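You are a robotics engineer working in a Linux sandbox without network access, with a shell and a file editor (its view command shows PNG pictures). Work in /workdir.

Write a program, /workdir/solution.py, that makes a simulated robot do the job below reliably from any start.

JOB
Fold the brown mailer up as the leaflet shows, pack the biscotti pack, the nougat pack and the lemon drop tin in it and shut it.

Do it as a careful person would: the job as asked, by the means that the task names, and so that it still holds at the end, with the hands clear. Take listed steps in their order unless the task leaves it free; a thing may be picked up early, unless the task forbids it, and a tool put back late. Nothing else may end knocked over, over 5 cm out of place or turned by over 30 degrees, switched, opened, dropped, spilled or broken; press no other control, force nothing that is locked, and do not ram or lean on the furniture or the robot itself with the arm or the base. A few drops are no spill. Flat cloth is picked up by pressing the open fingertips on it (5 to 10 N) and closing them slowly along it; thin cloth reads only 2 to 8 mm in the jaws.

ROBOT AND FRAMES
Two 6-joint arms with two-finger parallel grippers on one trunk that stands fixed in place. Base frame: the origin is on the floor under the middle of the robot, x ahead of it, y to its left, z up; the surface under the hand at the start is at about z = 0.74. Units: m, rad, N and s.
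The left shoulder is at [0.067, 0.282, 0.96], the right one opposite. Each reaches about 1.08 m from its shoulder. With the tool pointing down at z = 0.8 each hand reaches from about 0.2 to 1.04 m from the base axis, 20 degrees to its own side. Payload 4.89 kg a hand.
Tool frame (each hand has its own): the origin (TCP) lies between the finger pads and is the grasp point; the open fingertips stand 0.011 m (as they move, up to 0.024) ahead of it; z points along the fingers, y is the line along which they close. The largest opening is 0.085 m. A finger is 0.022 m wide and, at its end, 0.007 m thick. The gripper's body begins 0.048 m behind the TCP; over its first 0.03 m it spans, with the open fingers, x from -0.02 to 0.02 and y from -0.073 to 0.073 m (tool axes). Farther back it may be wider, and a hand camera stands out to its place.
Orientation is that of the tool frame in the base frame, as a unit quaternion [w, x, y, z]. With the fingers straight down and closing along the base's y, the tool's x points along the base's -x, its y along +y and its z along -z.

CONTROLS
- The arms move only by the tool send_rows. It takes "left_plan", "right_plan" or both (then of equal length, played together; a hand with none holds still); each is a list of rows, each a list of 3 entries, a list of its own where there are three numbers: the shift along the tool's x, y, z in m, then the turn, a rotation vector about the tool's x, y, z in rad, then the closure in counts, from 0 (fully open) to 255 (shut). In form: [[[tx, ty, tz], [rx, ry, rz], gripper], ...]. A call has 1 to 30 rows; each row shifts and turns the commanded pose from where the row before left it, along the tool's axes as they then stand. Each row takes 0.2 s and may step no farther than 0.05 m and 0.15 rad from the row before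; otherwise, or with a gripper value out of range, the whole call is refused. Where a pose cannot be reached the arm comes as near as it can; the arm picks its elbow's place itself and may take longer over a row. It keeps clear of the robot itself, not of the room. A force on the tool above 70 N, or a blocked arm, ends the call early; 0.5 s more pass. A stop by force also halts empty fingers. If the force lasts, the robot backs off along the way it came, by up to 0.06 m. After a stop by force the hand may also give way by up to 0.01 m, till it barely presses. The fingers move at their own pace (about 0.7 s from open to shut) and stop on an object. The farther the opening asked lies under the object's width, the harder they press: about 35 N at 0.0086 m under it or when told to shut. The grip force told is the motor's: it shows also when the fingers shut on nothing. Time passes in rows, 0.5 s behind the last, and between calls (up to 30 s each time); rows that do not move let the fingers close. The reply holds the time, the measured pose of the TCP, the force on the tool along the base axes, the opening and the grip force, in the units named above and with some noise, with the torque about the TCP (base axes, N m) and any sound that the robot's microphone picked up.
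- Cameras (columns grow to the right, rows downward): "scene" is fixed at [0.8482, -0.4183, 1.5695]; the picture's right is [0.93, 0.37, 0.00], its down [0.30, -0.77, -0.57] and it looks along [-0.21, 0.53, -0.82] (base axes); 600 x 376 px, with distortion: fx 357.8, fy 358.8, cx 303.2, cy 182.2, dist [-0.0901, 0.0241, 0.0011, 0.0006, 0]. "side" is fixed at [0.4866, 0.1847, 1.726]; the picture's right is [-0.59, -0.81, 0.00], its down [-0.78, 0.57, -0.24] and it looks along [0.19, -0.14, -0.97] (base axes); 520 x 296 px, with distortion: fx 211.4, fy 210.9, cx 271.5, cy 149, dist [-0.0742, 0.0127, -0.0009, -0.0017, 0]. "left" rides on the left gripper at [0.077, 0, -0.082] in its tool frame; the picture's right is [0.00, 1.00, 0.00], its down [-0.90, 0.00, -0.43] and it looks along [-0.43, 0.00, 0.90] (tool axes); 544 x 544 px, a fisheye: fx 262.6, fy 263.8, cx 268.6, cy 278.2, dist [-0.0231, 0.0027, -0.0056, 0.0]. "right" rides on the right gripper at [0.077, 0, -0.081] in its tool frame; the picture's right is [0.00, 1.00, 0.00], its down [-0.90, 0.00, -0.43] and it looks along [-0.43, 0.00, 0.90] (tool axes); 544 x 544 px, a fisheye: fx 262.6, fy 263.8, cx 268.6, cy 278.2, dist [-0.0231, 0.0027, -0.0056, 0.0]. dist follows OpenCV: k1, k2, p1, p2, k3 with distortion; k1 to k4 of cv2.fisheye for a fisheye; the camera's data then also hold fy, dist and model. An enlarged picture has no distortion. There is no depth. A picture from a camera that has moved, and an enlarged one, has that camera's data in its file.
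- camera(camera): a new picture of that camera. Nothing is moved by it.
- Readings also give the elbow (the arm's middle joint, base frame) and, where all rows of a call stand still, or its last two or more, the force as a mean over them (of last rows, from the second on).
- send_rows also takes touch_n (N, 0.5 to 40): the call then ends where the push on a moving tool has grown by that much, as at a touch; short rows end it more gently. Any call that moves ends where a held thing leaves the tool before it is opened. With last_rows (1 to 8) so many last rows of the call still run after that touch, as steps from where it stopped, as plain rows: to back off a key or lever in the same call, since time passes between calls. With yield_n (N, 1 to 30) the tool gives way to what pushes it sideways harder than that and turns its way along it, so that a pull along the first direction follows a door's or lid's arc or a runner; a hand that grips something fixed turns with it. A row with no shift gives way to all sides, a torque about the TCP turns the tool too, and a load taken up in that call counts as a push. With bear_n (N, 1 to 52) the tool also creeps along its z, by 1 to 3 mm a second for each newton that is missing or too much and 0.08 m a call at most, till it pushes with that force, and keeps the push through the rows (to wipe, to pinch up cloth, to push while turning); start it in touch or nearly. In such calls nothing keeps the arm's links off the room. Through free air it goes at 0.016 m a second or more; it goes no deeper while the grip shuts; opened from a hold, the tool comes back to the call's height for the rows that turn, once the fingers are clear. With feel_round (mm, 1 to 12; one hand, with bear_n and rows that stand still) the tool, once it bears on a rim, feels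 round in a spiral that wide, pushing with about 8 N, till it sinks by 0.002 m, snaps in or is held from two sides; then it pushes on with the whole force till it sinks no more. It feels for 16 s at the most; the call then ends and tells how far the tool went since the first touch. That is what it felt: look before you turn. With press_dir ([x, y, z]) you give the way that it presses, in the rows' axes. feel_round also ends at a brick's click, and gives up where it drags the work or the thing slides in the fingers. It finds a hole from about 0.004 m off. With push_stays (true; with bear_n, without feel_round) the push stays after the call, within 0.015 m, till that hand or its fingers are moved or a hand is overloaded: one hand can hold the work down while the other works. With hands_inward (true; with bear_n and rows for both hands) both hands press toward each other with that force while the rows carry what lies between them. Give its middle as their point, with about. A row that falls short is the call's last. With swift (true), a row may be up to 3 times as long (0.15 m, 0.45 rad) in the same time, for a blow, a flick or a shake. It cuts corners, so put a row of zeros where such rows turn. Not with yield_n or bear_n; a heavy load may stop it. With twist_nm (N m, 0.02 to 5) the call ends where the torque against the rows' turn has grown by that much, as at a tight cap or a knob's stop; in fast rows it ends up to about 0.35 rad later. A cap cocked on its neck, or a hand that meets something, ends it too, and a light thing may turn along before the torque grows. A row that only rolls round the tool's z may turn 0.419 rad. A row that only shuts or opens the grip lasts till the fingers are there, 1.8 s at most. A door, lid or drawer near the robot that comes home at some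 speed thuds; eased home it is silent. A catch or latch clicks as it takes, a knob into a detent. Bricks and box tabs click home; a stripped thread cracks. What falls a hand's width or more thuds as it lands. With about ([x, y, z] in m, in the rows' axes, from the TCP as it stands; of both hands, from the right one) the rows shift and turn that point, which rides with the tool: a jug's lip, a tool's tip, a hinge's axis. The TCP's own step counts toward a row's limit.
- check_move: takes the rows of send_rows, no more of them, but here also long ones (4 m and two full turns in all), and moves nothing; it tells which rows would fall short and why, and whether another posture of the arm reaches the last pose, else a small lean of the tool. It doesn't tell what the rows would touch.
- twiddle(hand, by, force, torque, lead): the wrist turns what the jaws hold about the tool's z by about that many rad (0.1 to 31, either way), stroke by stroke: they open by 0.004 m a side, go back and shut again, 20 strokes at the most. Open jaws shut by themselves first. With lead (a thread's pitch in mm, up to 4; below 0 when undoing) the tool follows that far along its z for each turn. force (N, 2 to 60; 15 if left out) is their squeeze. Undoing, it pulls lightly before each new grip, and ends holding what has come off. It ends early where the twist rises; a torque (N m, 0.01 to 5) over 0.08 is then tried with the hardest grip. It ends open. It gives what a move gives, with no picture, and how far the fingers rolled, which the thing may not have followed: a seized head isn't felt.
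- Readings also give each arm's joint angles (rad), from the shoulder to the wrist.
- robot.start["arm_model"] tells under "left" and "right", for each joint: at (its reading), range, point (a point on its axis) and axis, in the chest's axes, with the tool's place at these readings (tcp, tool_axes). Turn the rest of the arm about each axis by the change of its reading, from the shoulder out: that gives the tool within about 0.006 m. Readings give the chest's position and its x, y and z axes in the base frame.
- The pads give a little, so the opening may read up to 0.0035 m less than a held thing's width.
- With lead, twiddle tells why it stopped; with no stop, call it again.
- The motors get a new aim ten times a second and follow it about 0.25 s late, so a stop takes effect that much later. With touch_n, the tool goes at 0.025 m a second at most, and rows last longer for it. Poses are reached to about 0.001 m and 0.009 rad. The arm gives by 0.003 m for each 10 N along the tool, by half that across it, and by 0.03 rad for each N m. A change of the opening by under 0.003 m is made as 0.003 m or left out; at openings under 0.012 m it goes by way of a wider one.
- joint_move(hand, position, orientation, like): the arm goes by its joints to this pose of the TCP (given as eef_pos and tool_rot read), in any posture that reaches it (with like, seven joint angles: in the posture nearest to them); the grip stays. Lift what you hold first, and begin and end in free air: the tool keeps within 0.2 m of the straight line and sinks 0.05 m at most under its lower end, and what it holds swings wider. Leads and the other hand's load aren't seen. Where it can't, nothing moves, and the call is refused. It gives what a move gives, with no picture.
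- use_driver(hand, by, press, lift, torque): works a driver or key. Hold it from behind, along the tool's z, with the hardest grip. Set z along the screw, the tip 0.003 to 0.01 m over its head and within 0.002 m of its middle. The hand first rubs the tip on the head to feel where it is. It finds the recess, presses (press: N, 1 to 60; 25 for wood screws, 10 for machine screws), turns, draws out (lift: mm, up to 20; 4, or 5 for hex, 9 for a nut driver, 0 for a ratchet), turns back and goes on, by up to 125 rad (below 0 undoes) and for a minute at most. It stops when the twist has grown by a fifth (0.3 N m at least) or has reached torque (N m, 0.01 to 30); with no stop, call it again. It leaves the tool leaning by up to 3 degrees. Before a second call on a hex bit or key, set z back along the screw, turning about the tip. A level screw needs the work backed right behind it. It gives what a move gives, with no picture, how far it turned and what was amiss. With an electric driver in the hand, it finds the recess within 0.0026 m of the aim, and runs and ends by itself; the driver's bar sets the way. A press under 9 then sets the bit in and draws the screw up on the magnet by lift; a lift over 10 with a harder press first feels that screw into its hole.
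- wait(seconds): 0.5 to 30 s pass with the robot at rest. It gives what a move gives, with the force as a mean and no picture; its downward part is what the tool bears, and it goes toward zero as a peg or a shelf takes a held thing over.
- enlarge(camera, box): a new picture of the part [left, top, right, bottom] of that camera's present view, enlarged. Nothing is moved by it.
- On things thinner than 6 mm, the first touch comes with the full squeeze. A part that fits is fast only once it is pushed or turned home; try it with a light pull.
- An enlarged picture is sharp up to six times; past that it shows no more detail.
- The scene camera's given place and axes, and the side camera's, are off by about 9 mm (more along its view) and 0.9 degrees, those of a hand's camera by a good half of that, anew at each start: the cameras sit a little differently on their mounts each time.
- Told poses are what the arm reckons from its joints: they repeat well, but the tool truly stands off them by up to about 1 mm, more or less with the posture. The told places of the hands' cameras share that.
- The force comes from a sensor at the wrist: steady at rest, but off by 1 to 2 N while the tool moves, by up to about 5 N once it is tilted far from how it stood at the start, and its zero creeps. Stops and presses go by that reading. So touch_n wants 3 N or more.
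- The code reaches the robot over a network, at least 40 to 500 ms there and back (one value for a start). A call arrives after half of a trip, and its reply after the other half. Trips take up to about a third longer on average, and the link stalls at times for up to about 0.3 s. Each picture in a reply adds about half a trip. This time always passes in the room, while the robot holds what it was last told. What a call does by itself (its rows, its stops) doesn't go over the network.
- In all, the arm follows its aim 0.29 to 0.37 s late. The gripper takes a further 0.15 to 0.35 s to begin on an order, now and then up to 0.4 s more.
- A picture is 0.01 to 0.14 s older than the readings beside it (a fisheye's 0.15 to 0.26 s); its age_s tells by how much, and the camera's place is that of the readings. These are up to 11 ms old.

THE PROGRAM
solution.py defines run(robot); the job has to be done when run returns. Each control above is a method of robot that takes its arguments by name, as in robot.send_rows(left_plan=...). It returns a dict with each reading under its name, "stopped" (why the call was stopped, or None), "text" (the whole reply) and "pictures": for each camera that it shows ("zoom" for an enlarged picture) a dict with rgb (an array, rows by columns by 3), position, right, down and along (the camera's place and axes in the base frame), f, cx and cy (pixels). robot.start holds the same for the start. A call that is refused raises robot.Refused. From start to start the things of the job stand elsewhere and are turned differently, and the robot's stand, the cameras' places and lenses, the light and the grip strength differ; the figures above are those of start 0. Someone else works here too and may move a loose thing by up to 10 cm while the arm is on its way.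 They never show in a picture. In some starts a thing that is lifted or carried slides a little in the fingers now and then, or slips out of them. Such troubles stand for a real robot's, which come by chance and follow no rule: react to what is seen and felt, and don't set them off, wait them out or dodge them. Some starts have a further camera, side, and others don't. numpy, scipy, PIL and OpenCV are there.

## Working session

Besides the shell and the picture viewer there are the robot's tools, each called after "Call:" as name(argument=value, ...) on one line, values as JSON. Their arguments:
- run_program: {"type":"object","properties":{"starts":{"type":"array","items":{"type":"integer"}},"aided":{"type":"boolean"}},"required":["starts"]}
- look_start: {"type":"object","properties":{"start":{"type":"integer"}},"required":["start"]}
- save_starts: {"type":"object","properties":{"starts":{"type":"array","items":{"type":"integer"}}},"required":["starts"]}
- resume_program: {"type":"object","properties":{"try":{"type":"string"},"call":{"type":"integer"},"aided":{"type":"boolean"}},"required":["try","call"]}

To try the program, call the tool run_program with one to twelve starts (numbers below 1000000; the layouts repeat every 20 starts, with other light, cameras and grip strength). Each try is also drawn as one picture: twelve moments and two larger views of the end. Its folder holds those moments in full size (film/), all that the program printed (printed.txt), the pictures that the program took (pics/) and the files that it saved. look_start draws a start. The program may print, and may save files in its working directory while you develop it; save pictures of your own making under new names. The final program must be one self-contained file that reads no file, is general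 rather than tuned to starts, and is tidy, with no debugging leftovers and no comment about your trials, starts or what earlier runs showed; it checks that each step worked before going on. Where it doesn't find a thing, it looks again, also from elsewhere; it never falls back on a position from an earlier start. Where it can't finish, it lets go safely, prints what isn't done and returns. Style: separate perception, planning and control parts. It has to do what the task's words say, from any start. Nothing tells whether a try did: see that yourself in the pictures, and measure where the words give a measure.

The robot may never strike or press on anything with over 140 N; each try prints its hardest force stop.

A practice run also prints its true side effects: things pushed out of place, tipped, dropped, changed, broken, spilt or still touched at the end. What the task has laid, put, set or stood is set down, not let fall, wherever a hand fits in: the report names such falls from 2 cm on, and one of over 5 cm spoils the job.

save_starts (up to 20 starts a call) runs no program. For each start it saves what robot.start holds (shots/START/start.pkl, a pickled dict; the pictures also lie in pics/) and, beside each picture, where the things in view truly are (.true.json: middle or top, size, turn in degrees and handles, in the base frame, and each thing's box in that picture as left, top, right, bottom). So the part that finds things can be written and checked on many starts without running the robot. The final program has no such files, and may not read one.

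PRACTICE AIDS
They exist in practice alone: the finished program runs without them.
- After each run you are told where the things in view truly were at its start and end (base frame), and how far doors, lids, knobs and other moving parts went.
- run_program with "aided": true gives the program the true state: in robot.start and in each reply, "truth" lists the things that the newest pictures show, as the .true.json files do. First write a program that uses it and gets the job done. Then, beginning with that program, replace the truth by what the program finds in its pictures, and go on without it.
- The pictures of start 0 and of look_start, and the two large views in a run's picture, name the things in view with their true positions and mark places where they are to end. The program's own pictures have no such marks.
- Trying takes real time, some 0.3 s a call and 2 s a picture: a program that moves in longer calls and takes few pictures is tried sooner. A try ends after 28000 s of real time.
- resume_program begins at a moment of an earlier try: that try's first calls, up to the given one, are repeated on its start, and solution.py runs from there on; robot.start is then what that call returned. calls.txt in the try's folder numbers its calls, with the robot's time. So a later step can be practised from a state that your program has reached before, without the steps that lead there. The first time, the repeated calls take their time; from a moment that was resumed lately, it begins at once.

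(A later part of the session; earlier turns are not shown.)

Call:
run_program(starts=[5000,5001,5002,5003,5004,5005,5006,5007,5008,5009,5010,5011])

```text
start 5000: the program ran to its end; ended at 929 s after 570 calls; force stops 0; side effects: none; picture: runs/082_start5000/film.png
truly, at the start (base frame, m): brown mailer middle [0.639, -0.028, 0.741], turned 56.0 degrees; biscotti pack middle [0.522, 0.213, 0.751], turned 3.0 degrees; brown mailer inside top [0.636, -0.025, 0.743], turned 56.0 degrees; nougat pack middle [0.718, 0.262, 0.749], turned -99.0 degrees; lemon drop tin middle [0.705, -0.239, 0.75], turned 160.0 degrees; brown mailer right lid wing middle [0.563, 0.155, 0.741], turned to 0.0 degrees (shut 90.0, open 0.0); brown mailer right back ear middle [0.638, 0.116, 0.741], turned to 0.0 degrees (shut 90.0, open 0.0); brown mailer tuck flap middle [0.439, 0.109, 0.741], turned to -0.0 degrees (shut 90.0, open 0.0); brown mailer lid middle [0.503, 0.065, 0.741], turned to -0.0 degrees (shut 90.0, open 0.0); brown mailer left wall top middle [0.549, -0.16, 0.741], turned to 0.0 degrees (shut 90.0, open 0.0); brown mailer left inner wall middle [0.531, -0.186, 0.741], turned to 0.0 degrees (shut 90.0, open 0.0); brown mailer left outer wall middle [0.567, -0.133, 0.741], turned to -0.0 degrees (shut 90.0, open 0.0); brown mailer right inner wall middle [0.747, 0.131, 0.741], turned to 0.0 degrees (shut 90.0, open 0.0); brown mailer right wall top middle [0.729, 0.104, 0.741], turned to 0.0 degrees (shut 90.0, open 0.0); brown mailer left back ear middle [0.505, -0.08, 0.741], turned to 0.0 degrees (shut 90.0, open 0.0); brown mailer left front ear middle [0.64, -0.172, 0.741], turned to -0.0 degrees (shut 90.0, open 0.0)
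truly, at the end (base frame, m): brown mailer middle [0.575, 0.001, 0.741], turned -88.0 degrees; biscotti pack middle [0.572, 0.026, 0.754], turned -88.0 degrees; brown mailer inside top [0.579, 0.001, 0.743], turned -88.0 degrees; nougat pack middle [0.572, 0.026, 0.774], turned -88.0 degrees; lemon drop tin middle [0.576, -0.058, 0.753], turned 163.0 degrees; brown mailer left wall top middle [0.571, 0.096, 0.799], turned to 93.3 degrees (shut 90.0, open 0.0); brown mailer right wall top middle [0.579, -0.094, 0.799], turned to 92.7 degrees (shut 90.0, open 0.0); brown mailer left outer wall middle [0.571, 0.099, 0.771], turned to 89.5 degrees (shut 90.0, open 0.0); brown mailer right front ear middle [0.548, -0.095, 0.769], turned to 89.5 degrees (shut 90.0, open 0.0); brown mailer right outer wall middle [0.579, -0.098, 0.771], turned to 89.5 degrees (shut 90.0, open 0.0); brown mailer left front ear middle [0.541, 0.095, 0.769], turned to 89.5 degrees (shut 90.0, open 0.0); brown mailer left lid wing middle [0.572, 0.088, 0.776], turned to 88.9 degrees (shut 90.0, open 0.0); brown mailer right lid wing middle [0.579, -0.086, 0.776], turned to 88.9 degrees (shut 90.0, open 0.0); brown mailer left inner wall middle [0.571, 0.092, 0.771], turned to 86.0 degrees (shut 90.0, open 0.0); brown mailer right inner wall middle [0.578, -0.09, 0.771], turned to 86.6 degrees (shut 90.0, open 0.0); brown mailer left back ear middle [0.601, 0.097, 0.769], turned to 89.5 degrees (shut 90.0, open 0.0)
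truly, parts that move: brown mailer right lid wing turns from 90 (shut) to 0 (open) degrees: 0 at the start, 0 to 150.9 on the way, 88.9 at the end; brown mailer right back ear turns from 90 (shut) to 0 (open) degrees: 0 at the start, -1.1 to 143.8 on the way, 89.5 at the end; brown mailer tuck flap turns from 90 (shut) to 0 (open) degrees: -0 at the start, -0.8 to 117.7 on the way, 88.4 at the end; brown mailer lid turns from 90 (shut) to 0 (open) degrees: -0 at the start, -37.6 to 91.2 on the way, 91.2 at the end; brown mailer left wall top turns from 90 (shut) to 0 (open) degrees: 0 at the start, -1.9 to 98.2 on the way, 93.3 at the end; brown mailer left inner wall turns from 90 (shut) to 0 (open) degrees: 0 at the start, -1.4 to 108.2 on the way, 86 at the end; brown mailer left outer wall turns from 90 (shut) to 0 (open) degrees: -0 at the start, -6.9 to 90.4 on the way, 89.5 at the end; brown mailer right inner wall turns from 90 (shut) to 0 (open) degrees: 0 at the start, 0 to 109.9 on the way, 86.6 at the end
The mailer is folded, packed and shut.

start 5001: the program ran to its end; ended at 873 s after 537 calls; force stops 0; side effects: none; picture: runs/082_start5001/film.png
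truly, at the start (base frame, m): brown mailer middle [0.617, 0.039, 0.741], turned -72.0 degrees; biscotti pack middle [0.533, 0.36, 0.751], turned 177.0 degrees; brown mailer inside top [0.621, 0.04, 0.743], turned -72.0 degrees; nougat pack middle [0.751, 0.3, 0.749], turned -54.0 degrees; lemon drop tin middle [0.559, -0.214, 0.75], turned 90.0 degrees; brown mailer right inner wall middle [0.676, -0.144, 0.741], turned to 0.0 degrees (shut 90.0, open 0.0); brown mailer right wall top middle [0.666, -0.113, 0.741], turned to 0.0 degrees (shut 90.0, open 0.0); brown mailer right outer wall middle [0.656, -0.083, 0.741], turned to -0.0 degrees (shut 90.0, open 0.0); brown mailer right front ear middle [0.576, -0.099, 0.741], turned to -0.0 degrees (shut 90.0, open 0.0); brown mailer right back ear middle [0.731, -0.049, 0.741], turned to 0.0 degrees (shut 90.0, open 0.0); brown mailer right lid wing middle [0.807, -0.014, 0.741], turned to 0.0 degrees (shut 90.0, open 0.0); brown mailer front wall middle [0.538, 0.013, 0.741], turned to 0.0 degrees (shut 90.0, open 0.0); brown mailer back wall middle [0.696, 0.064, 0.741], turned to -0.0 degrees (shut 90.0, open 0.0); brown mailer left inner wall middle [0.558, 0.221, 0.741], turned to 0.0 degrees (shut 90.0, open 0.0); brown mailer left wall top middle [0.568, 0.191, 0.741], turned to 0.0 degrees (shut 90.0, open 0.0); brown mailer lid middle [0.773, 0.089, 0.741], turned to -0.0 degrees (shut 90.0, open 0.0)
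truly, at the end (base frame, m): brown mailer middle [0.556, 0.001, 0.741], turned -91.0 degrees; biscotti pack middle [0.555, 0.025, 0.754], turned 88.0 degrees; brown mailer inside top [0.56, 0.001, 0.743], turned -91.0 degrees; nougat pack middle [0.554, 0.026, 0.774], turned -91.0 degrees; lemon drop tin middle [0.553, -0.057, 0.753], turned 89.0 degrees; brown mailer right wall top middle [0.554, -0.094, 0.799], turned to 92.8 degrees (shut 90.0, open 0.0); brown mailer left wall top middle [0.557, 0.096, 0.799], turned to 93.3 degrees (shut 90.0, open 0.0); brown mailer left front ear middle [0.527, 0.096, 0.769], turned to 89.5 degrees (shut 90.0, open 0.0); brown mailer right outer wall middle [0.554, -0.098, 0.771], turned to 89.5 degrees (shut 90.0, open 0.0); brown mailer right front ear middle [0.524, -0.094, 0.769], turned to 89.5 degrees (shut 90.0, open 0.0); brown mailer left outer wall middle [0.557, 0.099, 0.771], turned to 89.5 degrees (shut 90.0, open 0.0); brown mailer right lid wing middle [0.555, -0.086, 0.776], turned to 90.1 degrees (shut 90.0, open 0.0); brown mailer left lid wing middle [0.558, 0.088, 0.776], turned to 88.9 degrees (shut 90.0, open 0.0); brown mailer right inner wall middle [0.554, -0.091, 0.771], turned to 86.5 degrees (shut 90.0, open 0.0); brown mailer left inner wall middle [0.557, 0.092, 0.771], turned to 86.0 degrees (shut 90.0, open 0.0); brown mailer right back ear middle [0.584, -0.095, 0.769], turned to 89.5 degrees (shut 90.0, open 0.0)
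truly, parts that move: brown mailer right inner wall turns from 90 (shut) to 0 (open) degrees: 0 at the start, 0 to 110.6 on the way, 86.5 at the end; brown mailer right wall top turns from 90 (shut) to 0 (open) degrees: 0 at the start, 0 to 95 on the way, 92.8 at the end; brown mailer right outer wall turns from 90 (shut) to 0 (open) degrees: -0 at the start, -0 to 90.4 on the way, 89.5 at the end; brown mailer right front ear turns from 90 (shut) to 0 (open) degrees: -0 at the start, -9.1 to 151 on the way, 89.5 at the end; brown mailer right back ear turns from 90 (shut) to 0 (open) degrees: 0 at the start, -1.3 to 142.7 on the way, 89.5 at the end; brown mailer right lid wing turns from 90 (shut) to 0 (open) degrees: 0 at the start, 0 to 152.3 on the way, 90.1 at the end; brown mailer front wall turns from 90 (shut) to 0 (open) degrees: 0 at the start, 0 to 140.8 on the way, 89.3 at the end; brown mailer back wall turns from 90 (shut) to 0 (open) degrees: -0 at the start, -0 to 91.3 on the way, 91.1 at the end
While trying to bring the blank to the workplace: the nougat pack slipped from the left hand.
The mailer is folded, packed and shut.

start 5002: the program ran to its end; ended at 999 s after 543 calls; force stops 0; side effects: none; picture: runs/082_start5002/film.png
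truly, at the start (base frame, m): brown mailer middle [0.502, 0.026, 0.741], turned -93.0 degrees; biscotti pack middle [0.548, 0.355, 0.751], turned -76.0 degrees; brown mailer inside top [0.506, 0.026, 0.743], turned -93.0 degrees; nougat pack middle [0.717, 0.286, 0.749], turned 30.0 degrees; lemon drop tin middle [0.679, -0.187, 0.75], turned -62.0 degrees; brown mailer right back ear middle [0.577, -0.097, 0.741], turned to 0.0 degrees (shut 90.0, open 0.0); brown mailer right outer wall middle [0.495, -0.101, 0.741], turned to -0.0 degrees (shut 90.0, open 0.0); brown mailer right wall top middle [0.493, -0.134, 0.741], turned to 0.0 degrees (shut 90.0, open 0.0); brown mailer right inner wall middle [0.491, -0.165, 0.741], turned to 0.0 degrees (shut 90.0, open 0.0); brown mailer right lid wing middle [0.661, -0.092, 0.741], turned to 0.0 degrees (shut 90.0, open 0.0); brown mailer back wall middle [0.585, 0.021, 0.741], turned to -0.0 degrees (shut 90.0, open 0.0); brown mailer left inner wall middle [0.514, 0.217, 0.741], turned to 0.0 degrees (shut 90.0, open 0.0); brown mailer right front ear middle [0.414, -0.087, 0.741], turned to -0.0 degrees (shut 90.0, open 0.0); brown mailer lid middle [0.667, 0.016, 0.741], turned to -0.0 degrees (shut 90.0, open 0.0); brown mailer left wall top middle [0.512, 0.186, 0.741], turned to 0.0 degrees (shut 90.0, open 0.0); brown mailer front wall middle [0.42, 0.031, 0.741], turned to 0.0 degrees (shut 90.0, open 0.0)
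truly, at the end (base frame, m): brown mailer middle [0.552, -0.001, 0.741], turned -90.0 degrees; biscotti pack middle [0.551, 0.022, 0.754], turned -90.0 degrees; brown mailer inside top [0.556, -0.001, 0.743], turned -90.0 degrees; nougat pack middle [0.55, 0.023, 0.774], turned -90.0 degrees; lemon drop tin middle [0.551, -0.06, 0.753], turned -62.0 degrees; brown mailer left wall top middle [0.552, 0.094, 0.799], turned to 93.2 degrees (shut 90.0, open 0.0); brown mailer right wall top middle [0.552, -0.096, 0.799], turned to 92.5 degrees (shut 90.0, open 0.0); brown mailer left front ear middle [0.521, 0.094, 0.769], turned to 89.5 degrees (shut 90.0, open 0.0); brown mailer left outer wall middle [0.552, 0.097, 0.771], turned to 89.5 degrees (shut 90.0, open 0.0); brown mailer right outer wall middle [0.552, -0.1, 0.771], turned to 89.5 degrees (shut 90.0, open 0.0); brown mailer right front ear middle [0.521, -0.096, 0.769], turned to 89.5 degrees (shut 90.0, open 0.0); brown mailer left lid wing middle [0.553, 0.086, 0.776], turned to 89.2 degrees (shut 90.0, open 0.0); brown mailer right lid wing middle [0.553, -0.088, 0.776], turned to 89.2 degrees (shut 90.0, open 0.0); brown mailer left inner wall middle [0.552, 0.09, 0.771], turned to 86.1 degrees (shut 90.0, open 0.0); brown mailer right inner wall middle [0.552, -0.093, 0.771], turned to 86.8 degrees (shut 90.0, open 0.0); brown mailer left back ear middle [0.582, 0.094, 0.769], turned to 89.5 degrees (shut 90.0, open 0.0)
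truly, parts that move: brown mailer right back ear turns from 90 (shut) to 0 (open) degrees: 0 at the start, -1.1 to 143.1 on the way, 89.5 at the end; brown mailer right outer wall turns from 90 (shut) to 0 (open) degrees: -0 at the start, -0 to 90.4 on the way, 89.5 at the end; brown mailer right wall top turns from 90 (shut) to 0 (open) degrees: 0 at the start, 0 to 94.8 on the way, 92.5 at the end; brown mailer right inner wall turns from 90 (shut) to 0 (open) degrees: 0 at the start, 0 to 110.5 on the way, 86.8 at the end; brown mailer right lid wing turns from 90 (shut) to 0 (open) degrees: 0 at the start, 0 to 151 on the way, 89.2 at the end; brown mailer back wall turns from 90 (shut) to 0 (open) degrees: -0 at the start, -0 to 91.2 on the way, 91.1 at the end; brown mailer left inner wall turns from 90 (shut) to 0 (open) degrees: 0 at the start, -1.6 to 108.1 on the way, 86.1 at the end; brown mailer right front ear turns from 90 (shut) to 0 (open) degrees: -0 at the start, -9 to 148.3 on the way, 89.5 at the end
The mailer is folded, packed and shut.

start 5003: the program ran to its end; ended at 1058 s after 554 calls; force stops 0; side effects: none; picture: runs/082_start5003/film.png
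truly, at the start (base frame, m): brown mailer middle [0.543, 0.061, 0.741], turned -61.0 degrees; biscotti pack middle [0.453, 0.393, 0.751], turned -165.0 degrees; brown mailer inside top [0.546, 0.063, 0.743], turned -61.0 degrees; nougat pack middle [0.59, 0.364, 0.749], turned -154.0 degrees; lemon drop tin middle [0.591, -0.251, 0.75], turned 14.0 degrees; brown mailer right front ear middle [0.528, -0.083, 0.741], turned to -0.0 degrees (shut 90.0, open 0.0); brown mailer right inner wall middle [0.635, -0.107, 0.741], turned to 0.0 degrees (shut 90.0, open 0.0); brown mailer right wall top middle [0.62, -0.079, 0.741], turned to 0.0 degrees (shut 90.0, open 0.0); brown mailer right outer wall middle [0.604, -0.051, 0.741], turned to -0.0 degrees (shut 90.0, open 0.0); brown mailer front wall middle [0.47, 0.021, 0.741], turned to 0.0 degrees (shut 90.0, open 0.0); brown mailer right back ear middle [0.671, -0.004, 0.741], turned to 0.0 degrees (shut 90.0, open 0.0); brown mailer left lid wing middle [0.635, 0.235, 0.741], turned to 0.0 degrees (shut 90.0, open 0.0); brown mailer back wall middle [0.616, 0.101, 0.741], turned to -0.0 degrees (shut 90.0, open 0.0); brown mailer left back ear middle [0.557, 0.204, 0.741], turned to 0.0 degrees (shut 90.0, open 0.0); brown mailer right lid wing middle [0.74, 0.045, 0.741], turned to 0.0 degrees (shut 90.0, open 0.0); brown mailer left inner wall middle [0.451, 0.229, 0.741], turned to 0.0 degrees (shut 90.0, open 0.0)
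truly, at the end (base frame, m): brown mailer middle [0.521, 0.058, 0.741], turned -87.0 degrees; biscotti pack middle [0.52, 0.08, 0.754], turned 93.0 degrees; brown mailer inside top [0.525, 0.058, 0.743], turned -87.0 degrees; nougat pack middle [0.519, 0.083, 0.774], turned 93.0 degrees; lemon drop tin middle [0.523, -0.001, 0.753], turned 15.0 degrees; brown mailer left wall top middle [0.517, 0.153, 0.799], turned to 93.3 degrees (shut 90.0, open 0.0); brown mailer right wall top middle [0.526, -0.037, 0.799], turned to 92.5 degrees (shut 90.0, open 0.0); brown mailer right front ear middle [0.495, -0.039, 0.769], turned to 89.5 degrees (shut 90.0, open 0.0); brown mailer left outer wall middle [0.516, 0.156, 0.771], turned to 89.5 degrees (shut 90.0, open 0.0); brown mailer right outer wall middle [0.526, -0.041, 0.771], turned to 89.5 degrees (shut 90.0, open 0.0); brown mailer left front ear middle [0.486, 0.151, 0.769], turned to 89.5 degrees (shut 90.0, open 0.0); brown mailer right lid wing middle [0.526, -0.029, 0.776], turned to 89.3 degrees (shut 90.0, open 0.0); brown mailer left lid wing middle [0.518, 0.145, 0.776], turned to 89.4 degrees (shut 90.0, open 0.0); brown mailer right inner wall middle [0.526, -0.033, 0.771], turned to 86.8 degrees (shut 90.0, open 0.0); brown mailer left inner wall middle [0.517, 0.149, 0.771], turned to 85.9 degrees (shut 90.0, open 0.0); brown mailer left back ear middle [0.546, 0.154, 0.769], turned to 89.5 degrees (shut 90.0, open 0.0)
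truly, parts that move: brown mailer right front ear turns from 90 (shut) to 0 (open) degrees: -0 at the start, -7.8 to 150.1 on the way, 89.5 at the end; brown mailer right inner wall turns from 90 (shut) to 0 (open) degrees: 0 at the start, 0 to 110.1 on the way, 86.8 at the end; brown mailer right wall top turns from 90 (shut) to 0 (open) degrees: 0 at the start, 0 to 95 on the way, 92.5 at the end; brown mailer right outer wall turns from 90 (shut) to 0 (open) degrees: -0 at the start, -0 to 90.4 on the way, 89.5 at the end; brown mailer front wall turns from 90 (shut) to 0 (open) degrees: 0 at the start, 0 to 140.2 on the way, 89.3 at the end; brown mailer right back ear turns from 90 (shut) to 0 (open) degrees: 0 at the start, -0.8 to 144.5 on the way, 89.5 at the end; brown mailer left lid wing turns from 90 (shut) to 0 (open) degrees: 0 at the start, 0 to 151 on the way, 89.4 at the end; brown mailer back wall turns from 90 (shut) to 0 (open) degrees: -0 at the start, -0 to 91.2 on the way, 91.1 at the end
The mailer is folded, packed and shut.

start 5004: the program ran to its end; ended at 983 s after 530 calls; force stops 0; side effects: none; picture: runs/082_start5004/film.png
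truly, at the start (base frame, m): brown mailer middle [0.523, -0.077, 0.741], turned -119.0 degrees; biscotti pack middle [0.551, 0.314, 0.751], turned 87.0 degrees; brown mailer inside top [0.526, -0.079, 0.743], turned -119.0 degrees; nougat pack middle [0.737, 0.234, 0.749], turned -115.0 degrees; lemon drop tin middle [0.742, -0.373, 0.75], turned 108.0 degrees; brown mailer right lid wing middle [0.615, -0.252, 0.741], turned to 0.0 degrees (shut 90.0, open 0.0); brown mailer right back ear middle [0.537, -0.221, 0.741], turned to 0.0 degrees (shut 90.0, open 0.0); brown mailer left inner wall middle [0.615, 0.09, 0.741], turned to 0.0 degrees (shut 90.0, open 0.0); brown mailer lid middle [0.667, -0.157, 0.741], turned to -0.0 degrees (shut 90.0, open 0.0); brown mailer back wall middle [0.596, -0.118, 0.741], turned to -0.0 degrees (shut 90.0, open 0.0); brown mailer tuck flap middle [0.735, -0.194, 0.741], turned to -0.0 degrees (shut 90.0, open 0.0); brown mailer right outer wall middle [0.461, -0.189, 0.741], turned to -0.0 degrees (shut 90.0, open 0.0); brown mailer left wall top middle [0.6, 0.063, 0.741], turned to 0.0 degrees (shut 90.0, open 0.0); brown mailer right wall top middle [0.446, -0.217, 0.741], turned to 0.0 degrees (shut 90.0, open 0.0); brown mailer right inner wall middle [0.43, -0.245, 0.741], turned to 0.0 degrees (shut 90.0, open 0.0); brown mailer left lid wing middle [0.72, -0.062, 0.741], turned to 0.0 degrees (shut 90.0, open 0.0)
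truly, at the end (base frame, m): brown mailer middle [0.558, 0.003, 0.741], turned -90.0 degrees; biscotti pack middle [0.557, 0.028, 0.754], turned 89.0 degrees; brown mailer inside top [0.562, 0.003, 0.743], turned -90.0 degrees; nougat pack middle [0.555, 0.028, 0.774], turned -91.0 degrees; lemon drop tin middle [0.557, -0.055, 0.753], turned 151.0 degrees; brown mailer right wall top middle [0.558, -0.093, 0.799], turned to 92.5 degrees (shut 90.0, open 0.0); brown mailer left wall top middle [0.558, 0.098, 0.799], turned to 93.3 degrees (shut 90.0, open 0.0); brown mailer right outer wall middle [0.558, -0.096, 0.771], turned to 89.5 degrees (shut 90.0, open 0.0); brown mailer right front ear middle [0.527, -0.092, 0.769], turned to 89.5 degrees (shut 90.0, open 0.0); brown mailer left front ear middle [0.528, 0.098, 0.769], turned to 89.5 degrees (shut 90.0, open 0.0); brown mailer left outer wall middle [0.558, 0.101, 0.771], turned to 89.5 degrees (shut 90.0, open 0.0); brown mailer right lid wing middle [0.558, -0.084, 0.776], turned to 90.1 degrees (shut 90.0, open 0.0); brown mailer right inner wall middle [0.558, -0.089, 0.771], turned to 86.7 degrees (shut 90.0, open 0.0); brown mailer left lid wing middle [0.559, 0.09, 0.776], turned to 88.9 degrees (shut 90.0, open 0.0); brown mailer left inner wall middle [0.558, 0.094, 0.771], turned to 86.0 degrees (shut 90.0, open 0.0); brown mailer right back ear middle [0.587, -0.093, 0.769], turned to 89.5 degrees (shut 90.0, open 0.0)
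truly, parts that move: brown mailer right lid wing turns from 90 (shut) to 0 (open) degrees: 0 at the start, 0 to 152.4 on the way, 90.1 at the end; brown mailer right back ear turns from 90 (shut) to 0 (open) degrees: 0 at the start, -0.7 to 144.2 on the way, 89.5 at the end; brown mailer left inner wall turns from 90 (shut) to 0 (open) degrees: 0 at the start, -1.2 to 106.8 on the way, 86 at the end; brown mailer lid turns from 90 (shut) to 0 (open) degrees: -0 at the start, -38.1 to 91.3 on the way, 91.2 at the end; brown mailer back wall turns from 90 (shut) to 0 (open) degrees: -0 at the start, -0 to 91.2 on the way, 91.1 at the end; brown mailer tuck flap turns from 90 (shut) to 0 (open) degrees: -0 at the start, -1.3 to 119.8 on the way, 88.3 at the end; brown mailer right outer wall turns from 90 (shut) to 0 (open) degrees: -0 at the start, -0 to 90.4 on the way, 89.5 at the end; brown mailer left wall top turns from 90 (shut) to 0 (open) degrees: 0 at the start, -1.7 to 98.2 on the way, 93.3 at the end
The mailer is folded, packed and shut.

start 5005: the program ran to its end; ended at 1117 s after 566 calls; force stops 0; side effects: none; picture: runs/082_start5005/film.png
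truly, at the start (base frame, m): brown mailer middle [0.581, 0.019, 0.741], turned 59.0 degrees; biscotti pack middle [0.532, 0.403, 0.751], turned 130.0 degrees; brown mailer inside top [0.577, 0.021, 0.743], turned 59.0 degrees; nougat pack middle [0.503, 0.286, 0.749], turned -6.0 degrees; lemon drop tin middle [0.648, -0.183, 0.75], turned 89.0 degrees; brown mailer left outer wall middle [0.515, -0.091, 0.741], turned to -0.0 degrees (shut 90.0, open 0.0); brown mailer left front ear middle [0.59, -0.125, 0.741], turned to -0.0 degrees (shut 90.0, open 0.0); brown mailer left wall top middle [0.499, -0.119, 0.741], turned to 0.0 degrees (shut 90.0, open 0.0); brown mailer right lid wing middle [0.495, 0.196, 0.741], turned to 0.0 degrees (shut 90.0, open 0.0); brown mailer left inner wall middle [0.482, -0.146, 0.741], turned to 0.0 degrees (shut 90.0, open 0.0); brown mailer front wall middle [0.652, -0.024, 0.741], turned to 0.0 degrees (shut 90.0, open 0.0); brown mailer left back ear middle [0.45, -0.041, 0.741], turned to 0.0 degrees (shut 90.0, open 0.0); brown mailer right back ear middle [0.572, 0.162, 0.741], turned to 0.0 degrees (shut 90.0, open 0.0); brown mailer back wall middle [0.509, 0.061, 0.741], turned to -0.0 degrees (shut 90.0, open 0.0); brown mailer right inner wall middle [0.679, 0.183, 0.741], turned to 0.0 degrees (shut 90.0, open 0.0); brown mailer right wall top middle [0.663, 0.156, 0.741], turned to 0.0 degrees (shut 90.0, open 0.0)
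truly, at the end (base frame, m): brown mailer middle [0.571, 0.001, 0.741], turned -88.0 degrees; biscotti pack middle [0.569, 0.027, 0.754], turned 92.0 degrees; brown mailer inside top [0.575, 0.001, 0.743], turned -88.0 degrees; nougat pack middle [0.568, 0.025, 0.774], turned -87.0 degrees; lemon drop tin middle [0.572, -0.057, 0.753], turned 90.0 degrees; brown mailer right wall top middle [0.575, -0.094, 0.799], turned to 93.0 degrees (shut 90.0, open 0.0); brown mailer left wall top middle [0.567, 0.096, 0.799], turned to 93.3 degrees (shut 90.0, open 0.0); brown mailer right front ear middle [0.544, -0.095, 0.769], turned to 89.5 degrees (shut 90.0, open 0.0); brown mailer right outer wall middle [0.575, -0.098, 0.771], turned to 89.5 degrees (shut 90.0, open 0.0); brown mailer left outer wall middle [0.567, 0.099, 0.771], turned to 89.5 degrees (shut 90.0, open 0.0); brown mailer left front ear middle [0.537, 0.095, 0.769], turned to 89.5 degrees (shut 90.0, open 0.0); brown mailer right lid wing middle [0.576, -0.086, 0.776], turned to 89.7 degrees (shut 90.0, open 0.0); brown mailer left lid wing middle [0.569, 0.088, 0.776], turned to 88.9 degrees (shut 90.0, open 0.0); brown mailer right inner wall middle [0.575, -0.09, 0.771], turned to 86.3 degrees (shut 90.0, open 0.0); brown mailer left inner wall middle [0.568, 0.092, 0.771], turned to 86.0 degrees (shut 90.0, open 0.0); brown mailer left back ear middle [0.597, 0.097, 0.769], turned to 89.5 degrees (shut 90.0, open 0.0)
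truly, parts that move: brown mailer left outer wall turns from 90 (shut) to 0 (open) degrees: -0 at the start, -6.4 to 90.4 on the way, 89.5 at the end; brown mailer left front ear turns from 90 (shut) to 0 (open) degrees: -0 at the start, -8.8 to 145.9 on the way, 89.5 at the end; brown mailer left wall top turns from 90 (shut) to 0 (open) degrees: 0 at the start, -1.7 to 98.1 on the way, 93.3 at the end; brown mailer right lid wing turns from 90 (shut) to 0 (open) degrees: 0 at the start, 0 to 151.3 on the way, 89.7 at the end; brown mailer left inner wall turns from 90 (shut) to 0 (open) degrees: 0 at the start, -1.3 to 108.7 on the way, 86 at the end; brown mailer front wall turns from 90 (shut) to 0 (open) degrees: 0 at the start, -0.1 to 140.6 on the way, 89.3 at the end; brown mailer left back ear turns from 90 (shut) to 0 (open) degrees: 0 at the start, -1 to 147.1 on the way, 89.5 at the end; brown mailer right back ear turns from 90 (shut) to 0 (open) degrees: 0 at the start, -1 to 145 on the way, 89.5 at the end
The mailer is folded, packed and shut.

start 5006: the program ran to its end; ended at 861 s after 522 calls; force stops 0; side effects: none; picture: runs/082_start5006/film.png
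truly, at the start (base frame, m): brown mailer middle [0.558, -0.014, 0.741], turned 10.0 degrees; biscotti pack middle [0.36, 0.312, 0.751], turned 112.0 degrees; brown mailer inside top [0.557, -0.01, 0.743], turned 10.0 degrees; nougat pack middle [0.564, 0.405, 0.749], turned 99.0 degrees; lemon drop tin middle [0.52, -0.301, 0.75], turned 175.0 degrees; brown mailer tuck flap middle [0.514, 0.224, 0.741], turned to -0.0 degrees (shut 90.0, open 0.0); brown mailer front wall middle [0.573, -0.095, 0.741], turned to 0.0 degrees (shut 90.0, open 0.0); brown mailer lid middle [0.528, 0.148, 0.741], turned to -0.0 degrees (shut 90.0, open 0.0); brown mailer left front ear middle [0.456, -0.116, 0.741], turned to -0.0 degrees (shut 90.0, open 0.0); brown mailer right lid wing middle [0.635, 0.168, 0.741], turned to 0.0 degrees (shut 90.0, open 0.0); brown mailer right front ear middle [0.689, -0.073, 0.741], turned to -0.0 degrees (shut 90.0, open 0.0); brown mailer left lid wing middle [0.422, 0.129, 0.741], turned to 0.0 degrees (shut 90.0, open 0.0); brown mailer left outer wall middle [0.433, -0.037, 0.741], turned to -0.0 degrees (shut 90.0, open 0.0); brown mailer back wall middle [0.543, 0.068, 0.741], turned to -0.0 degrees (shut 90.0, open 0.0); brown mailer left wall top middle [0.401, -0.043, 0.741], turned to 0.0 degrees (shut 90.0, open 0.0); brown mailer right outer wall middle [0.683, 0.009, 0.741], turned to -0.0 degrees (shut 90.0, open 0.0)
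truly, at the end (base frame, m): brown mailer middle [0.5, -0.001, 0.741], turned -89.0 degrees; biscotti pack middle [0.495, 0.021, 0.754], turned 92.0 degrees; brown mailer inside top [0.504, -0.001, 0.743], turned -89.0 degrees; nougat pack middle [0.491, 0.022, 0.774], turned 92.0 degrees; lemon drop tin middle [0.499, -0.061, 0.753], turned 173.0 degrees; brown mailer right wall top middle [0.502, -0.096, 0.799], turned to 93.0 degrees (shut 90.0, open 0.0); brown mailer left wall top middle [0.499, 0.094, 0.799], turned to 93.2 degrees (shut 90.0, open 0.0); brown mailer right front ear middle [0.471, -0.096, 0.769], turned to 89.5 degrees (shut 90.0, open 0.0); brown mailer right outer wall middle [0.502, -0.099, 0.771], turned to 89.5 degrees (shut 90.0, open 0.0); brown mailer left outer wall middle [0.499, 0.098, 0.771], turned to 89.5 degrees (shut 90.0, open 0.0); brown mailer left front ear middle [0.469, 0.094, 0.769], turned to 89.5 degrees (shut 90.0, open 0.0); brown mailer right lid wing middle [0.502, -0.088, 0.776], turned to 89.3 degrees (shut 90.0, open 0.0); brown mailer right inner wall middle [0.502, -0.092, 0.771], turned to 86.3 degrees (shut 90.0, open 0.0); brown mailer left lid wing middle [0.5, 0.087, 0.776], turned to 88.9 degrees (shut 90.0, open 0.0); brown mailer left inner wall middle [0.499, 0.091, 0.771], turned to 86.1 degrees (shut 90.0, open 0.0); brown mailer right back ear middle [0.531, -0.096, 0.769], turned to 89.5 degrees (shut 90.0, open 0.0)
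truly, parts that move: brown mailer tuck flap turns from 90 (shut) to 0 (open) degrees: -0 at the start, -0.9 to 114.8 on the way, 88.2 at the end; brown mailer front wall turns from 90 (shut) to 0 (open) degrees: 0 at the start, 0 to 140.8 on the way, 89.3 at the end; brown mailer lid turns from 90 (shut) to 0 (open) degrees: -0 at the start, -38.3 to 91.4 on the way, 91.3 at the end; brown mailer left front ear turns from 90 (shut) to 0 (open) degrees: -0 at the start, -9.2 to 149.7 on the way, 89.5 at the end; brown mailer right lid wing turns from 90 (shut) to 0 (open) degrees: 0 at the start, 0 to 151.3 on the way, 89.3 at the end; brown mailer right front ear turns from 90 (shut) to 0 (open) degrees: -0 at the start, -9.2 to 153.3 on the way, 89.5 at the end; brown mailer left lid wing turns from 90 (shut) to 0 (open) degrees: 0 at the start, -0.1 to 150.2 on the way, 88.9 at the end; brown mailer left outer wall turns from 90 (shut) to 0 (open) degrees: -0 at the start, -6.7 to 90.4 on the way, 89.5 at the end
The mailer is folded, packed and shut.

start 5007: the program ran to its end; ended at 905 s after 541 calls; force stops 0; side effects: none; picture: runs/082_start5007/film.png
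truly, at the start (base frame, m): brown mailer middle [0.612, 0.142, 0.741], turned 70.0 degrees; biscotti pack middle [0.596, 0.422, 0.751], turned -11.0 degrees; brown mailer inside top [0.608, 0.143, 0.743], turned 70.0 degrees; nougat pack middle [0.469, 0.418, 0.749], turned 94.0 degrees; lemon drop tin middle [0.513, -0.133, 0.75], turned 115.0 degrees; brown mailer right lid wing middle [0.493, 0.3, 0.741], turned to 0.0 degrees (shut 90.0, open 0.0); brown mailer left inner wall middle [0.547, -0.038, 0.741], turned to 0.0 degrees (shut 90.0, open 0.0); brown mailer left wall top middle [0.558, -0.009, 0.741], turned to 0.0 degrees (shut 90.0, open 0.0); brown mailer left outer wall middle [0.569, 0.022, 0.741], turned to -0.0 degrees (shut 90.0, open 0.0); brown mailer right back ear middle [0.575, 0.281, 0.741], turned to 0.0 degrees (shut 90.0, open 0.0); brown mailer left front ear middle [0.649, 0.003, 0.741], turned to -0.0 degrees (shut 90.0, open 0.0); brown mailer left back ear middle [0.495, 0.058, 0.741], turned to 0.0 degrees (shut 90.0, open 0.0); brown mailer right inner wall middle [0.676, 0.323, 0.741], turned to 0.0 degrees (shut 90.0, open 0.0); brown mailer right wall top middle [0.666, 0.293, 0.741], turned to 0.0 degrees (shut 90.0, open 0.0); brown mailer tuck flap middle [0.384, 0.224, 0.741], turned to -0.0 degrees (shut 90.0, open 0.0); brown mailer right outer wall middle [0.655, 0.262, 0.741], turned to -0.0 degrees (shut 90.0, open 0.0)
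truly, at the end (base frame, m): brown mailer middle [0.489, -0.003, 0.741], turned -89.0 degrees; biscotti pack middle [0.487, 0.021, 0.754], turned -89.0 degrees; brown mailer inside top [0.493, -0.003, 0.743], turned -89.0 degrees; nougat pack middle [0.486, 0.022, 0.774], turned 91.0 degrees; lemon drop tin middle [0.489, -0.061, 0.753], turned 117.0 degrees; brown mailer left wall top middle [0.486, 0.092, 0.799], turned to 93.2 degrees (shut 90.0, open 0.0); brown mailer right wall top middle [0.491, -0.098, 0.799], turned to 92.7 degrees (shut 90.0, open 0.0); brown mailer left outer wall middle [0.486, 0.095, 0.771], turned to 89.5 degrees (shut 90.0, open 0.0); brown mailer right front ear middle [0.46, -0.099, 0.769], turned to 89.5 degrees (shut 90.0, open 0.0); brown mailer left front ear middle [0.456, 0.091, 0.769], turned to 89.5 degrees (shut 90.0, open 0.0); brown mailer right outer wall middle [0.491, -0.102, 0.771], turned to 89.5 degrees (shut 90.0, open 0.0); brown mailer left lid wing middle [0.487, 0.084, 0.776], turned to 89.5 degrees (shut 90.0, open 0.0); brown mailer left inner wall middle [0.486, 0.088, 0.771], turned to 86.1 degrees (shut 90.0, open 0.0); brown mailer right lid wing middle [0.492, -0.09, 0.776], turned to 90.0 degrees (shut 90.0, open 0.0); brown mailer right inner wall middle [0.491, -0.094, 0.771], turned to 86.6 degrees (shut 90.0, open 0.0); brown mailer left back ear middle [0.516, 0.093, 0.769], turned to 89.5 degrees (shut 90.0, open 0.0)
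truly, parts that move: brown mailer right lid wing turns from 90 (shut) to 0 (open) degrees: 0 at the start, 0 to 152.8 on the way, 90 at the end; brown mailer left inner wall turns from 90 (shut) to 0 (open) degrees: 0 at the start, -1.5 to 100.8 on the way, 86.1 at the end; brown mailer left wall top turns from 90 (shut) to 0 (open) degrees: 0 at the start, -2.1 to 98.2 on the way, 93.2 at the end; brown mailer left outer wall turns from 90 (shut) to 0 (open) degrees: -0 at the start, -7.6 to 90.4 on the way, 89.5 at the end; brown mailer right back ear turns from 90 (shut) to 0 (open) degrees: 0 at the start, -1.1 to 143.4 on the way, 89.5 at the end; brown mailer left front ear turns from 90 (shut) to 0 (open) degrees: -0 at the start, -7.2 to 147.5 on the way, 89.5 at the end; brown mailer left back ear turns from 90 (shut) to 0 (open) degrees: 0 at the start, -1.1 to 148 on the way, 89.5 at the end; brown mailer right inner wall turns from 90 (shut) to 0 (open) degrees: 0 at the start, 0 to 108.8 on the way, 86.6 at the end
The mailer is folded, packed and shut.

start 5008: the program ran to its end; ended at 1165 s after 604 calls; force stops 0; side effects: none; picture: runs/082_start5008/film.png
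truly, at the start (base frame, m): brown mailer middle [0.739, 0.012, 0.741], turned -155.0 degrees; biscotti pack middle [0.627, 0.322, 0.751], turned 53.0 degrees; brown mailer inside top [0.741, 0.009, 0.743], turned -155.0 degrees; nougat pack middle [0.826, 0.317, 0.749], turned 178.0 degrees; lemon drop tin middle [0.714, -0.289, 0.75], turned 39.0 degrees; brown mailer right inner wall middle [0.565, -0.068, 0.741], turned to 0.0 degrees (shut 90.0, open 0.0); brown mailer right wall top middle [0.594, -0.055, 0.741], turned to 0.0 degrees (shut 90.0, open 0.0); brown mailer right back ear middle [0.666, -0.112, 0.741], turned to 0.0 degrees (shut 90.0, open 0.0); brown mailer right lid wing middle [0.71, -0.183, 0.741], turned to 0.0 degrees (shut 90.0, open 0.0); brown mailer right outer wall middle [0.624, -0.041, 0.741], turned to -0.0 degrees (shut 90.0, open 0.0); brown mailer front wall middle [0.705, 0.087, 0.741], turned to 0.0 degrees (shut 90.0, open 0.0); brown mailer left front ear middle [0.813, 0.136, 0.741], turned to -0.0 degrees (shut 90.0, open 0.0); brown mailer right front ear middle [0.597, 0.037, 0.741], turned to -0.0 degrees (shut 90.0, open 0.0)
truly, at the end (base frame, m): brown mailer middle [0.569, -0.003, 0.741], turned -91.0 degrees; biscotti pack middle [0.569, 0.02, 0.754], turned 89.0 degrees; brown mailer inside top [0.573, -0.003, 0.743], turned -91.0 degrees; nougat pack middle [0.569, 0.023, 0.774], turned 89.0 degrees; lemon drop tin middle [0.568, -0.062, 0.753], turned 34.0 degrees; brown mailer left wall top middle [0.571, 0.092, 0.799], turned to 93.3 degrees (shut 90.0, open 0.0); brown mailer right wall top middle [0.568, -0.098, 0.799], turned to 92.6 degrees (shut 90.0, open 0.0); brown mailer left front ear middle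 [0.54, 0.092, 0.769], turned to 89.5 degrees (shut 90.0, open 0.0); brown mailer left outer wall middle [0.571, 0.095, 0.771], turned to 89.5 degrees (shut 90.0, open 0.0); brown mailer right outer wall middle [0.568, -0.102, 0.771], turned to 89.5 degrees (shut 90.0, open 0.0); brown mailer right front ear middle [0.537, -0.098, 0.769], turned to 89.5 degrees (shut 90.0, open 0.0); brown mailer left lid wing middle [0.571, 0.084, 0.776], turned to 88.9 degrees (shut 90.0, open 0.0); brown mailer right lid wing middle [0.569, -0.09, 0.776], turned to 89.7 degrees (shut 90.0, open 0.0); brown mailer left inner wall middle [0.571, 0.088, 0.771], turned to 86.0 degrees (shut 90.0, open 0.0); brown mailer right inner wall middle [0.568, -0.095, 0.771], turned to 86.6 degrees (shut 90.0, open 0.0); brown mailer right back ear middle [0.598, -0.099, 0.769], turned to 89.5 degrees (shut 90.0, open 0.0)
truly, parts that move: brown mailer right inner wall turns from 90 (shut) to 0 (open) degrees: 0 at the start, 0 to 110.8 on the way, 86.6 at the end; brown mailer right wall top turns from 90 (shut) to 0 (open) degrees: 0 at the start, 0 to 95 on the way, 92.6 at the end; brown mailer right back ear turns from 90 (shut) to 0 (open) degrees: 0 at the start, -1.2 to 145.8 on the way, 89.5 at the end; brown mailer right lid wing turns from 90 (shut) to 0 (open) degrees: 0 at the start, 0 to 151.2 on the way, 89.7 at the end; brown mailer right outer wall turns from 90 (shut) to 0 (open) degrees: -0 at the start, -0 to 90.4 on the way, 89.5 at the end; brown mailer front wall turns from 90 (shut) to 0 (open) degrees: 0 at the start, 0 to 140.5 on the way, 89.3 at the end; brown mailer left front ear turns from 90 (shut) to 0 (open) degrees: -0 at the start, -8.5 to 148.1 on the way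, 89.5 at the end; brown mailer right front ear turns from 90 (shut) to 0 (open) degrees: -0 at the start, -8.5 to 147 on the way, 89.5 at the end
While trying to pack the nougat pack: the nougat pack slipped from the left hand.
The mailer is folded, packed and shut.

start 5009: the program ran to its end; ended at 845 s after 530 calls; force stops 0; side effects: none; picture: runs/082_start5009/film.png
truly, at the start (base frame, m): brown mailer middle [0.502, -0.081, 0.741], turned -96.0 degrees; biscotti pack middle [0.502, 0.238, 0.751], turned -51.0 degrees; brown mailer inside top [0.506, -0.082, 0.743], turned -96.0 degrees; nougat pack middle [0.657, 0.202, 0.749], turned -138.0 degrees; lemon drop tin middle [0.657, -0.325, 0.75], turned 26.0 degrees; brown mailer left inner wall middle [0.522, 0.109, 0.741], turned to 0.0 degrees (shut 90.0, open 0.0); brown mailer left wall top middle [0.518, 0.078, 0.741], turned to 0.0 degrees (shut 90.0, open 0.0); brown mailer right inner wall middle [0.482, -0.272, 0.741], turned to 0.0 degrees (shut 90.0, open 0.0); brown mailer right wall top middle [0.485, -0.24, 0.741], turned to 0.0 degrees (shut 90.0, open 0.0); brown mailer left back ear middle [0.595, 0.028, 0.741], turned to 0.0 degrees (shut 90.0, open 0.0); brown mailer right outer wall middle [0.489, -0.208, 0.741], turned to -0.0 degrees (shut 90.0, open 0.0); brown mailer left outer wall middle [0.515, 0.046, 0.741], turned to -0.0 degrees (shut 90.0, open 0.0); brown mailer right back ear middle [0.571, -0.208, 0.741], turned to 0.0 degrees (shut 90.0, open 0.0); brown mailer left lid wing middle [0.677, 0.009, 0.741], turned to 0.0 degrees (shut 90.0, open 0.0); brown mailer right lid wing middle [0.655, -0.206, 0.741], turned to 0.0 degrees (shut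 90.0, open 0.0); brown mailer right front ear middle [0.408, -0.191, 0.741], turned to -0.0 degrees (shut 90.0, open 0.0)
truly, at the end (base frame, m): brown mailer middle [0.521, -0.02, 0.741], turned -89.0 degrees; biscotti pack middle [0.519, 0.005, 0.754], turned -90.0 degrees; brown mailer inside top [0.525, -0.02, 0.743], turned -89.0 degrees; nougat pack middle [0.518, 0.004, 0.774], turned 91.0 degrees; lemon drop tin middle [0.519, -0.078, 0.753], turned 74.0 degrees; brown mailer right wall top middle [0.522, -0.115, 0.799], turned to 92.9 degrees (shut 90.0, open 0.0); brown mailer left wall top middle [0.519, 0.075, 0.799], turned to 93.5 degrees (shut 90.0, open 0.0); brown mailer right front ear middle [0.491, -0.115, 0.769], turned to 89.5 degrees (shut 90.0, open 0.0); brown mailer right outer wall middle [0.522, -0.118, 0.771], turned to 89.5 degrees (shut 90.0, open 0.0); brown mailer left outer wall middle [0.519, 0.079, 0.771], turned to 89.5 degrees (shut 90.0, open 0.0); brown mailer left front ear middle [0.489, 0.075, 0.769], turned to 89.5 degrees (shut 90.0, open 0.0); brown mailer right lid wing middle [0.522, -0.107, 0.776], turned to 89.3 degrees (shut 90.0, open 0.0); brown mailer left lid wing middle [0.52, 0.067, 0.776], turned to 89.9 degrees (shut 90.0, open 0.0); brown mailer right inner wall middle [0.522, -0.111, 0.771], turned to 86.4 degrees (shut 90.0, open 0.0); brown mailer left inner wall middle [0.519, 0.072, 0.771], turned to 85.8 degrees (shut 90.0, open 0.0); brown mailer left back ear middle [0.549, 0.076, 0.769], turned to 89.5 degrees (shut 90.0, open 0.0)
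truly, parts that move: brown mailer left inner wall turns from 90 (shut) to 0 (open) degrees: 0 at the start, -1 to 107.1 on the way, 85.8 at the end; brown mailer left wall top turns from 90 (shut) to 0 (open) degrees: 0 at the start, -1.5 to 98.1 on the way, 93.5 at the end; brown mailer right inner wall turns from 90 (shut) to 0 (open) degrees: 0 at the start, 0 to 110 on the way, 86.4 at the end; brown mailer right wall top turns from 90 (shut) to 0 (open) degrees: 0 at the start, 0 to 94.9 on the way, 92.9 at the end; brown mailer left back ear turns from 90 (shut) to 0 (open) degrees: 0 at the start, -1.2 to 149 on the way, 89.5 at the end; brown mailer right outer wall turns from 90 (shut) to 0 (open) degrees: -0 at the start, -0 to 90.4 on the way, 89.5 at the end; brown mailer left outer wall turns from 90 (shut) to 0 (open) degrees: -0 at the start, -6.6 to 90.4 on the way, 89.5 at the end; brown mailer right back ear turns from 90 (shut) to 0 (open) degrees: 0 at the start, -1.2 to 143 on the way, 89.5 at the end
The mailer is folded, packed and shut.

start 5010: the program ran to its end; ended at 857 s after 500 calls; force stops 0; side effects: none; picture: runs/082_start5010/film.png
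truly, at the start (base frame, m): brown mailer middle [0.526, -0.041, 0.741], turned -50.0 degrees; biscotti pack middle [0.491, 0.378, 0.751], turned 30.0 degrees; brown mailer inside top [0.529, -0.038, 0.743], turned -50.0 degrees; nougat pack middle [0.696, 0.211, 0.749], turned 180.0 degrees; lemon drop tin middle [0.677, -0.286, 0.75], turned 132.0 degrees; brown mailer right front ear middle [0.538, -0.184, 0.741], turned to -0.0 degrees (shut 90.0, open 0.0); brown mailer right outer wall middle [0.607, -0.139, 0.741], turned to -0.0 degrees (shut 90.0, open 0.0); brown mailer right wall top middle [0.627, -0.164, 0.741], turned to 0.0 degrees (shut 90.0, open 0.0); brown mailer front wall middle [0.462, -0.094, 0.741], turned to 0.0 degrees (shut 90.0, open 0.0); brown mailer right inner wall middle [0.648, -0.189, 0.741], turned to 0.0 degrees (shut 90.0, open 0.0); brown mailer right back ear middle [0.664, -0.08, 0.741], turned to 0.0 degrees (shut 90.0, open 0.0); brown mailer left lid wing middle [0.584, 0.148, 0.741], turned to 0.0 degrees (shut 90.0, open 0.0); brown mailer back wall middle [0.59, 0.012, 0.741], turned to -0.0 degrees (shut 90.0, open 0.0); brown mailer left front ear middle [0.387, -0.001, 0.741], turned to -0.0 degrees (shut 90.0, open 0.0); brown mailer left back ear middle [0.513, 0.103, 0.741], turned to 0.0 degrees (shut 90.0, open 0.0); brown mailer right lid wing middle [0.722, -0.019, 0.741], turned to 0.0 degrees (shut 90.0, open 0.0)
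truly, at the end (base frame, m): brown mailer middle [0.502, 0.002, 0.741], turned -87.0 degrees; biscotti pack middle [0.499, 0.025, 0.754], turned -87.0 degrees; brown mailer inside top [0.506, 0.002, 0.743], turned -87.0 degrees; nougat pack middle [0.499, 0.028, 0.774], turned 93.0 degrees; lemon drop tin middle [0.504, -0.057, 0.753], turned 179.0 degrees; brown mailer left wall top middle [0.497, 0.097, 0.799], turned to 93.4 degrees (shut 90.0, open 0.0); brown mailer right wall top middle [0.506, -0.094, 0.799], turned to 93.0 degrees (shut 90.0, open 0.0); brown mailer right front ear middle [0.476, -0.095, 0.769], turned to 89.5 degrees (shut 90.0, open 0.0); brown mailer left outer wall middle [0.497, 0.1, 0.771], turned to 89.5 degrees (shut 90.0, open 0.0); brown mailer right outer wall middle [0.507, -0.097, 0.771], turned to 89.5 degrees (shut 90.0, open 0.0); brown mailer left front ear middle [0.466, 0.095, 0.769], turned to 89.5 degrees (shut 90.0, open 0.0); brown mailer left lid wing middle [0.498, 0.089, 0.776], turned to 89.3 degrees (shut 90.0, open 0.0); brown mailer right lid wing middle [0.507, -0.086, 0.776], turned to 89.1 degrees (shut 90.0, open 0.0); brown mailer left inner wall middle [0.497, 0.093, 0.771], turned to 85.9 degrees (shut 90.0, open 0.0); brown mailer right inner wall middle [0.506, -0.09, 0.771], turned to 86.3 degrees (shut 90.0, open 0.0); brown mailer left back ear middle [0.527, 0.098, 0.769], turned to 89.5 degrees (shut 90.0, open 0.0)
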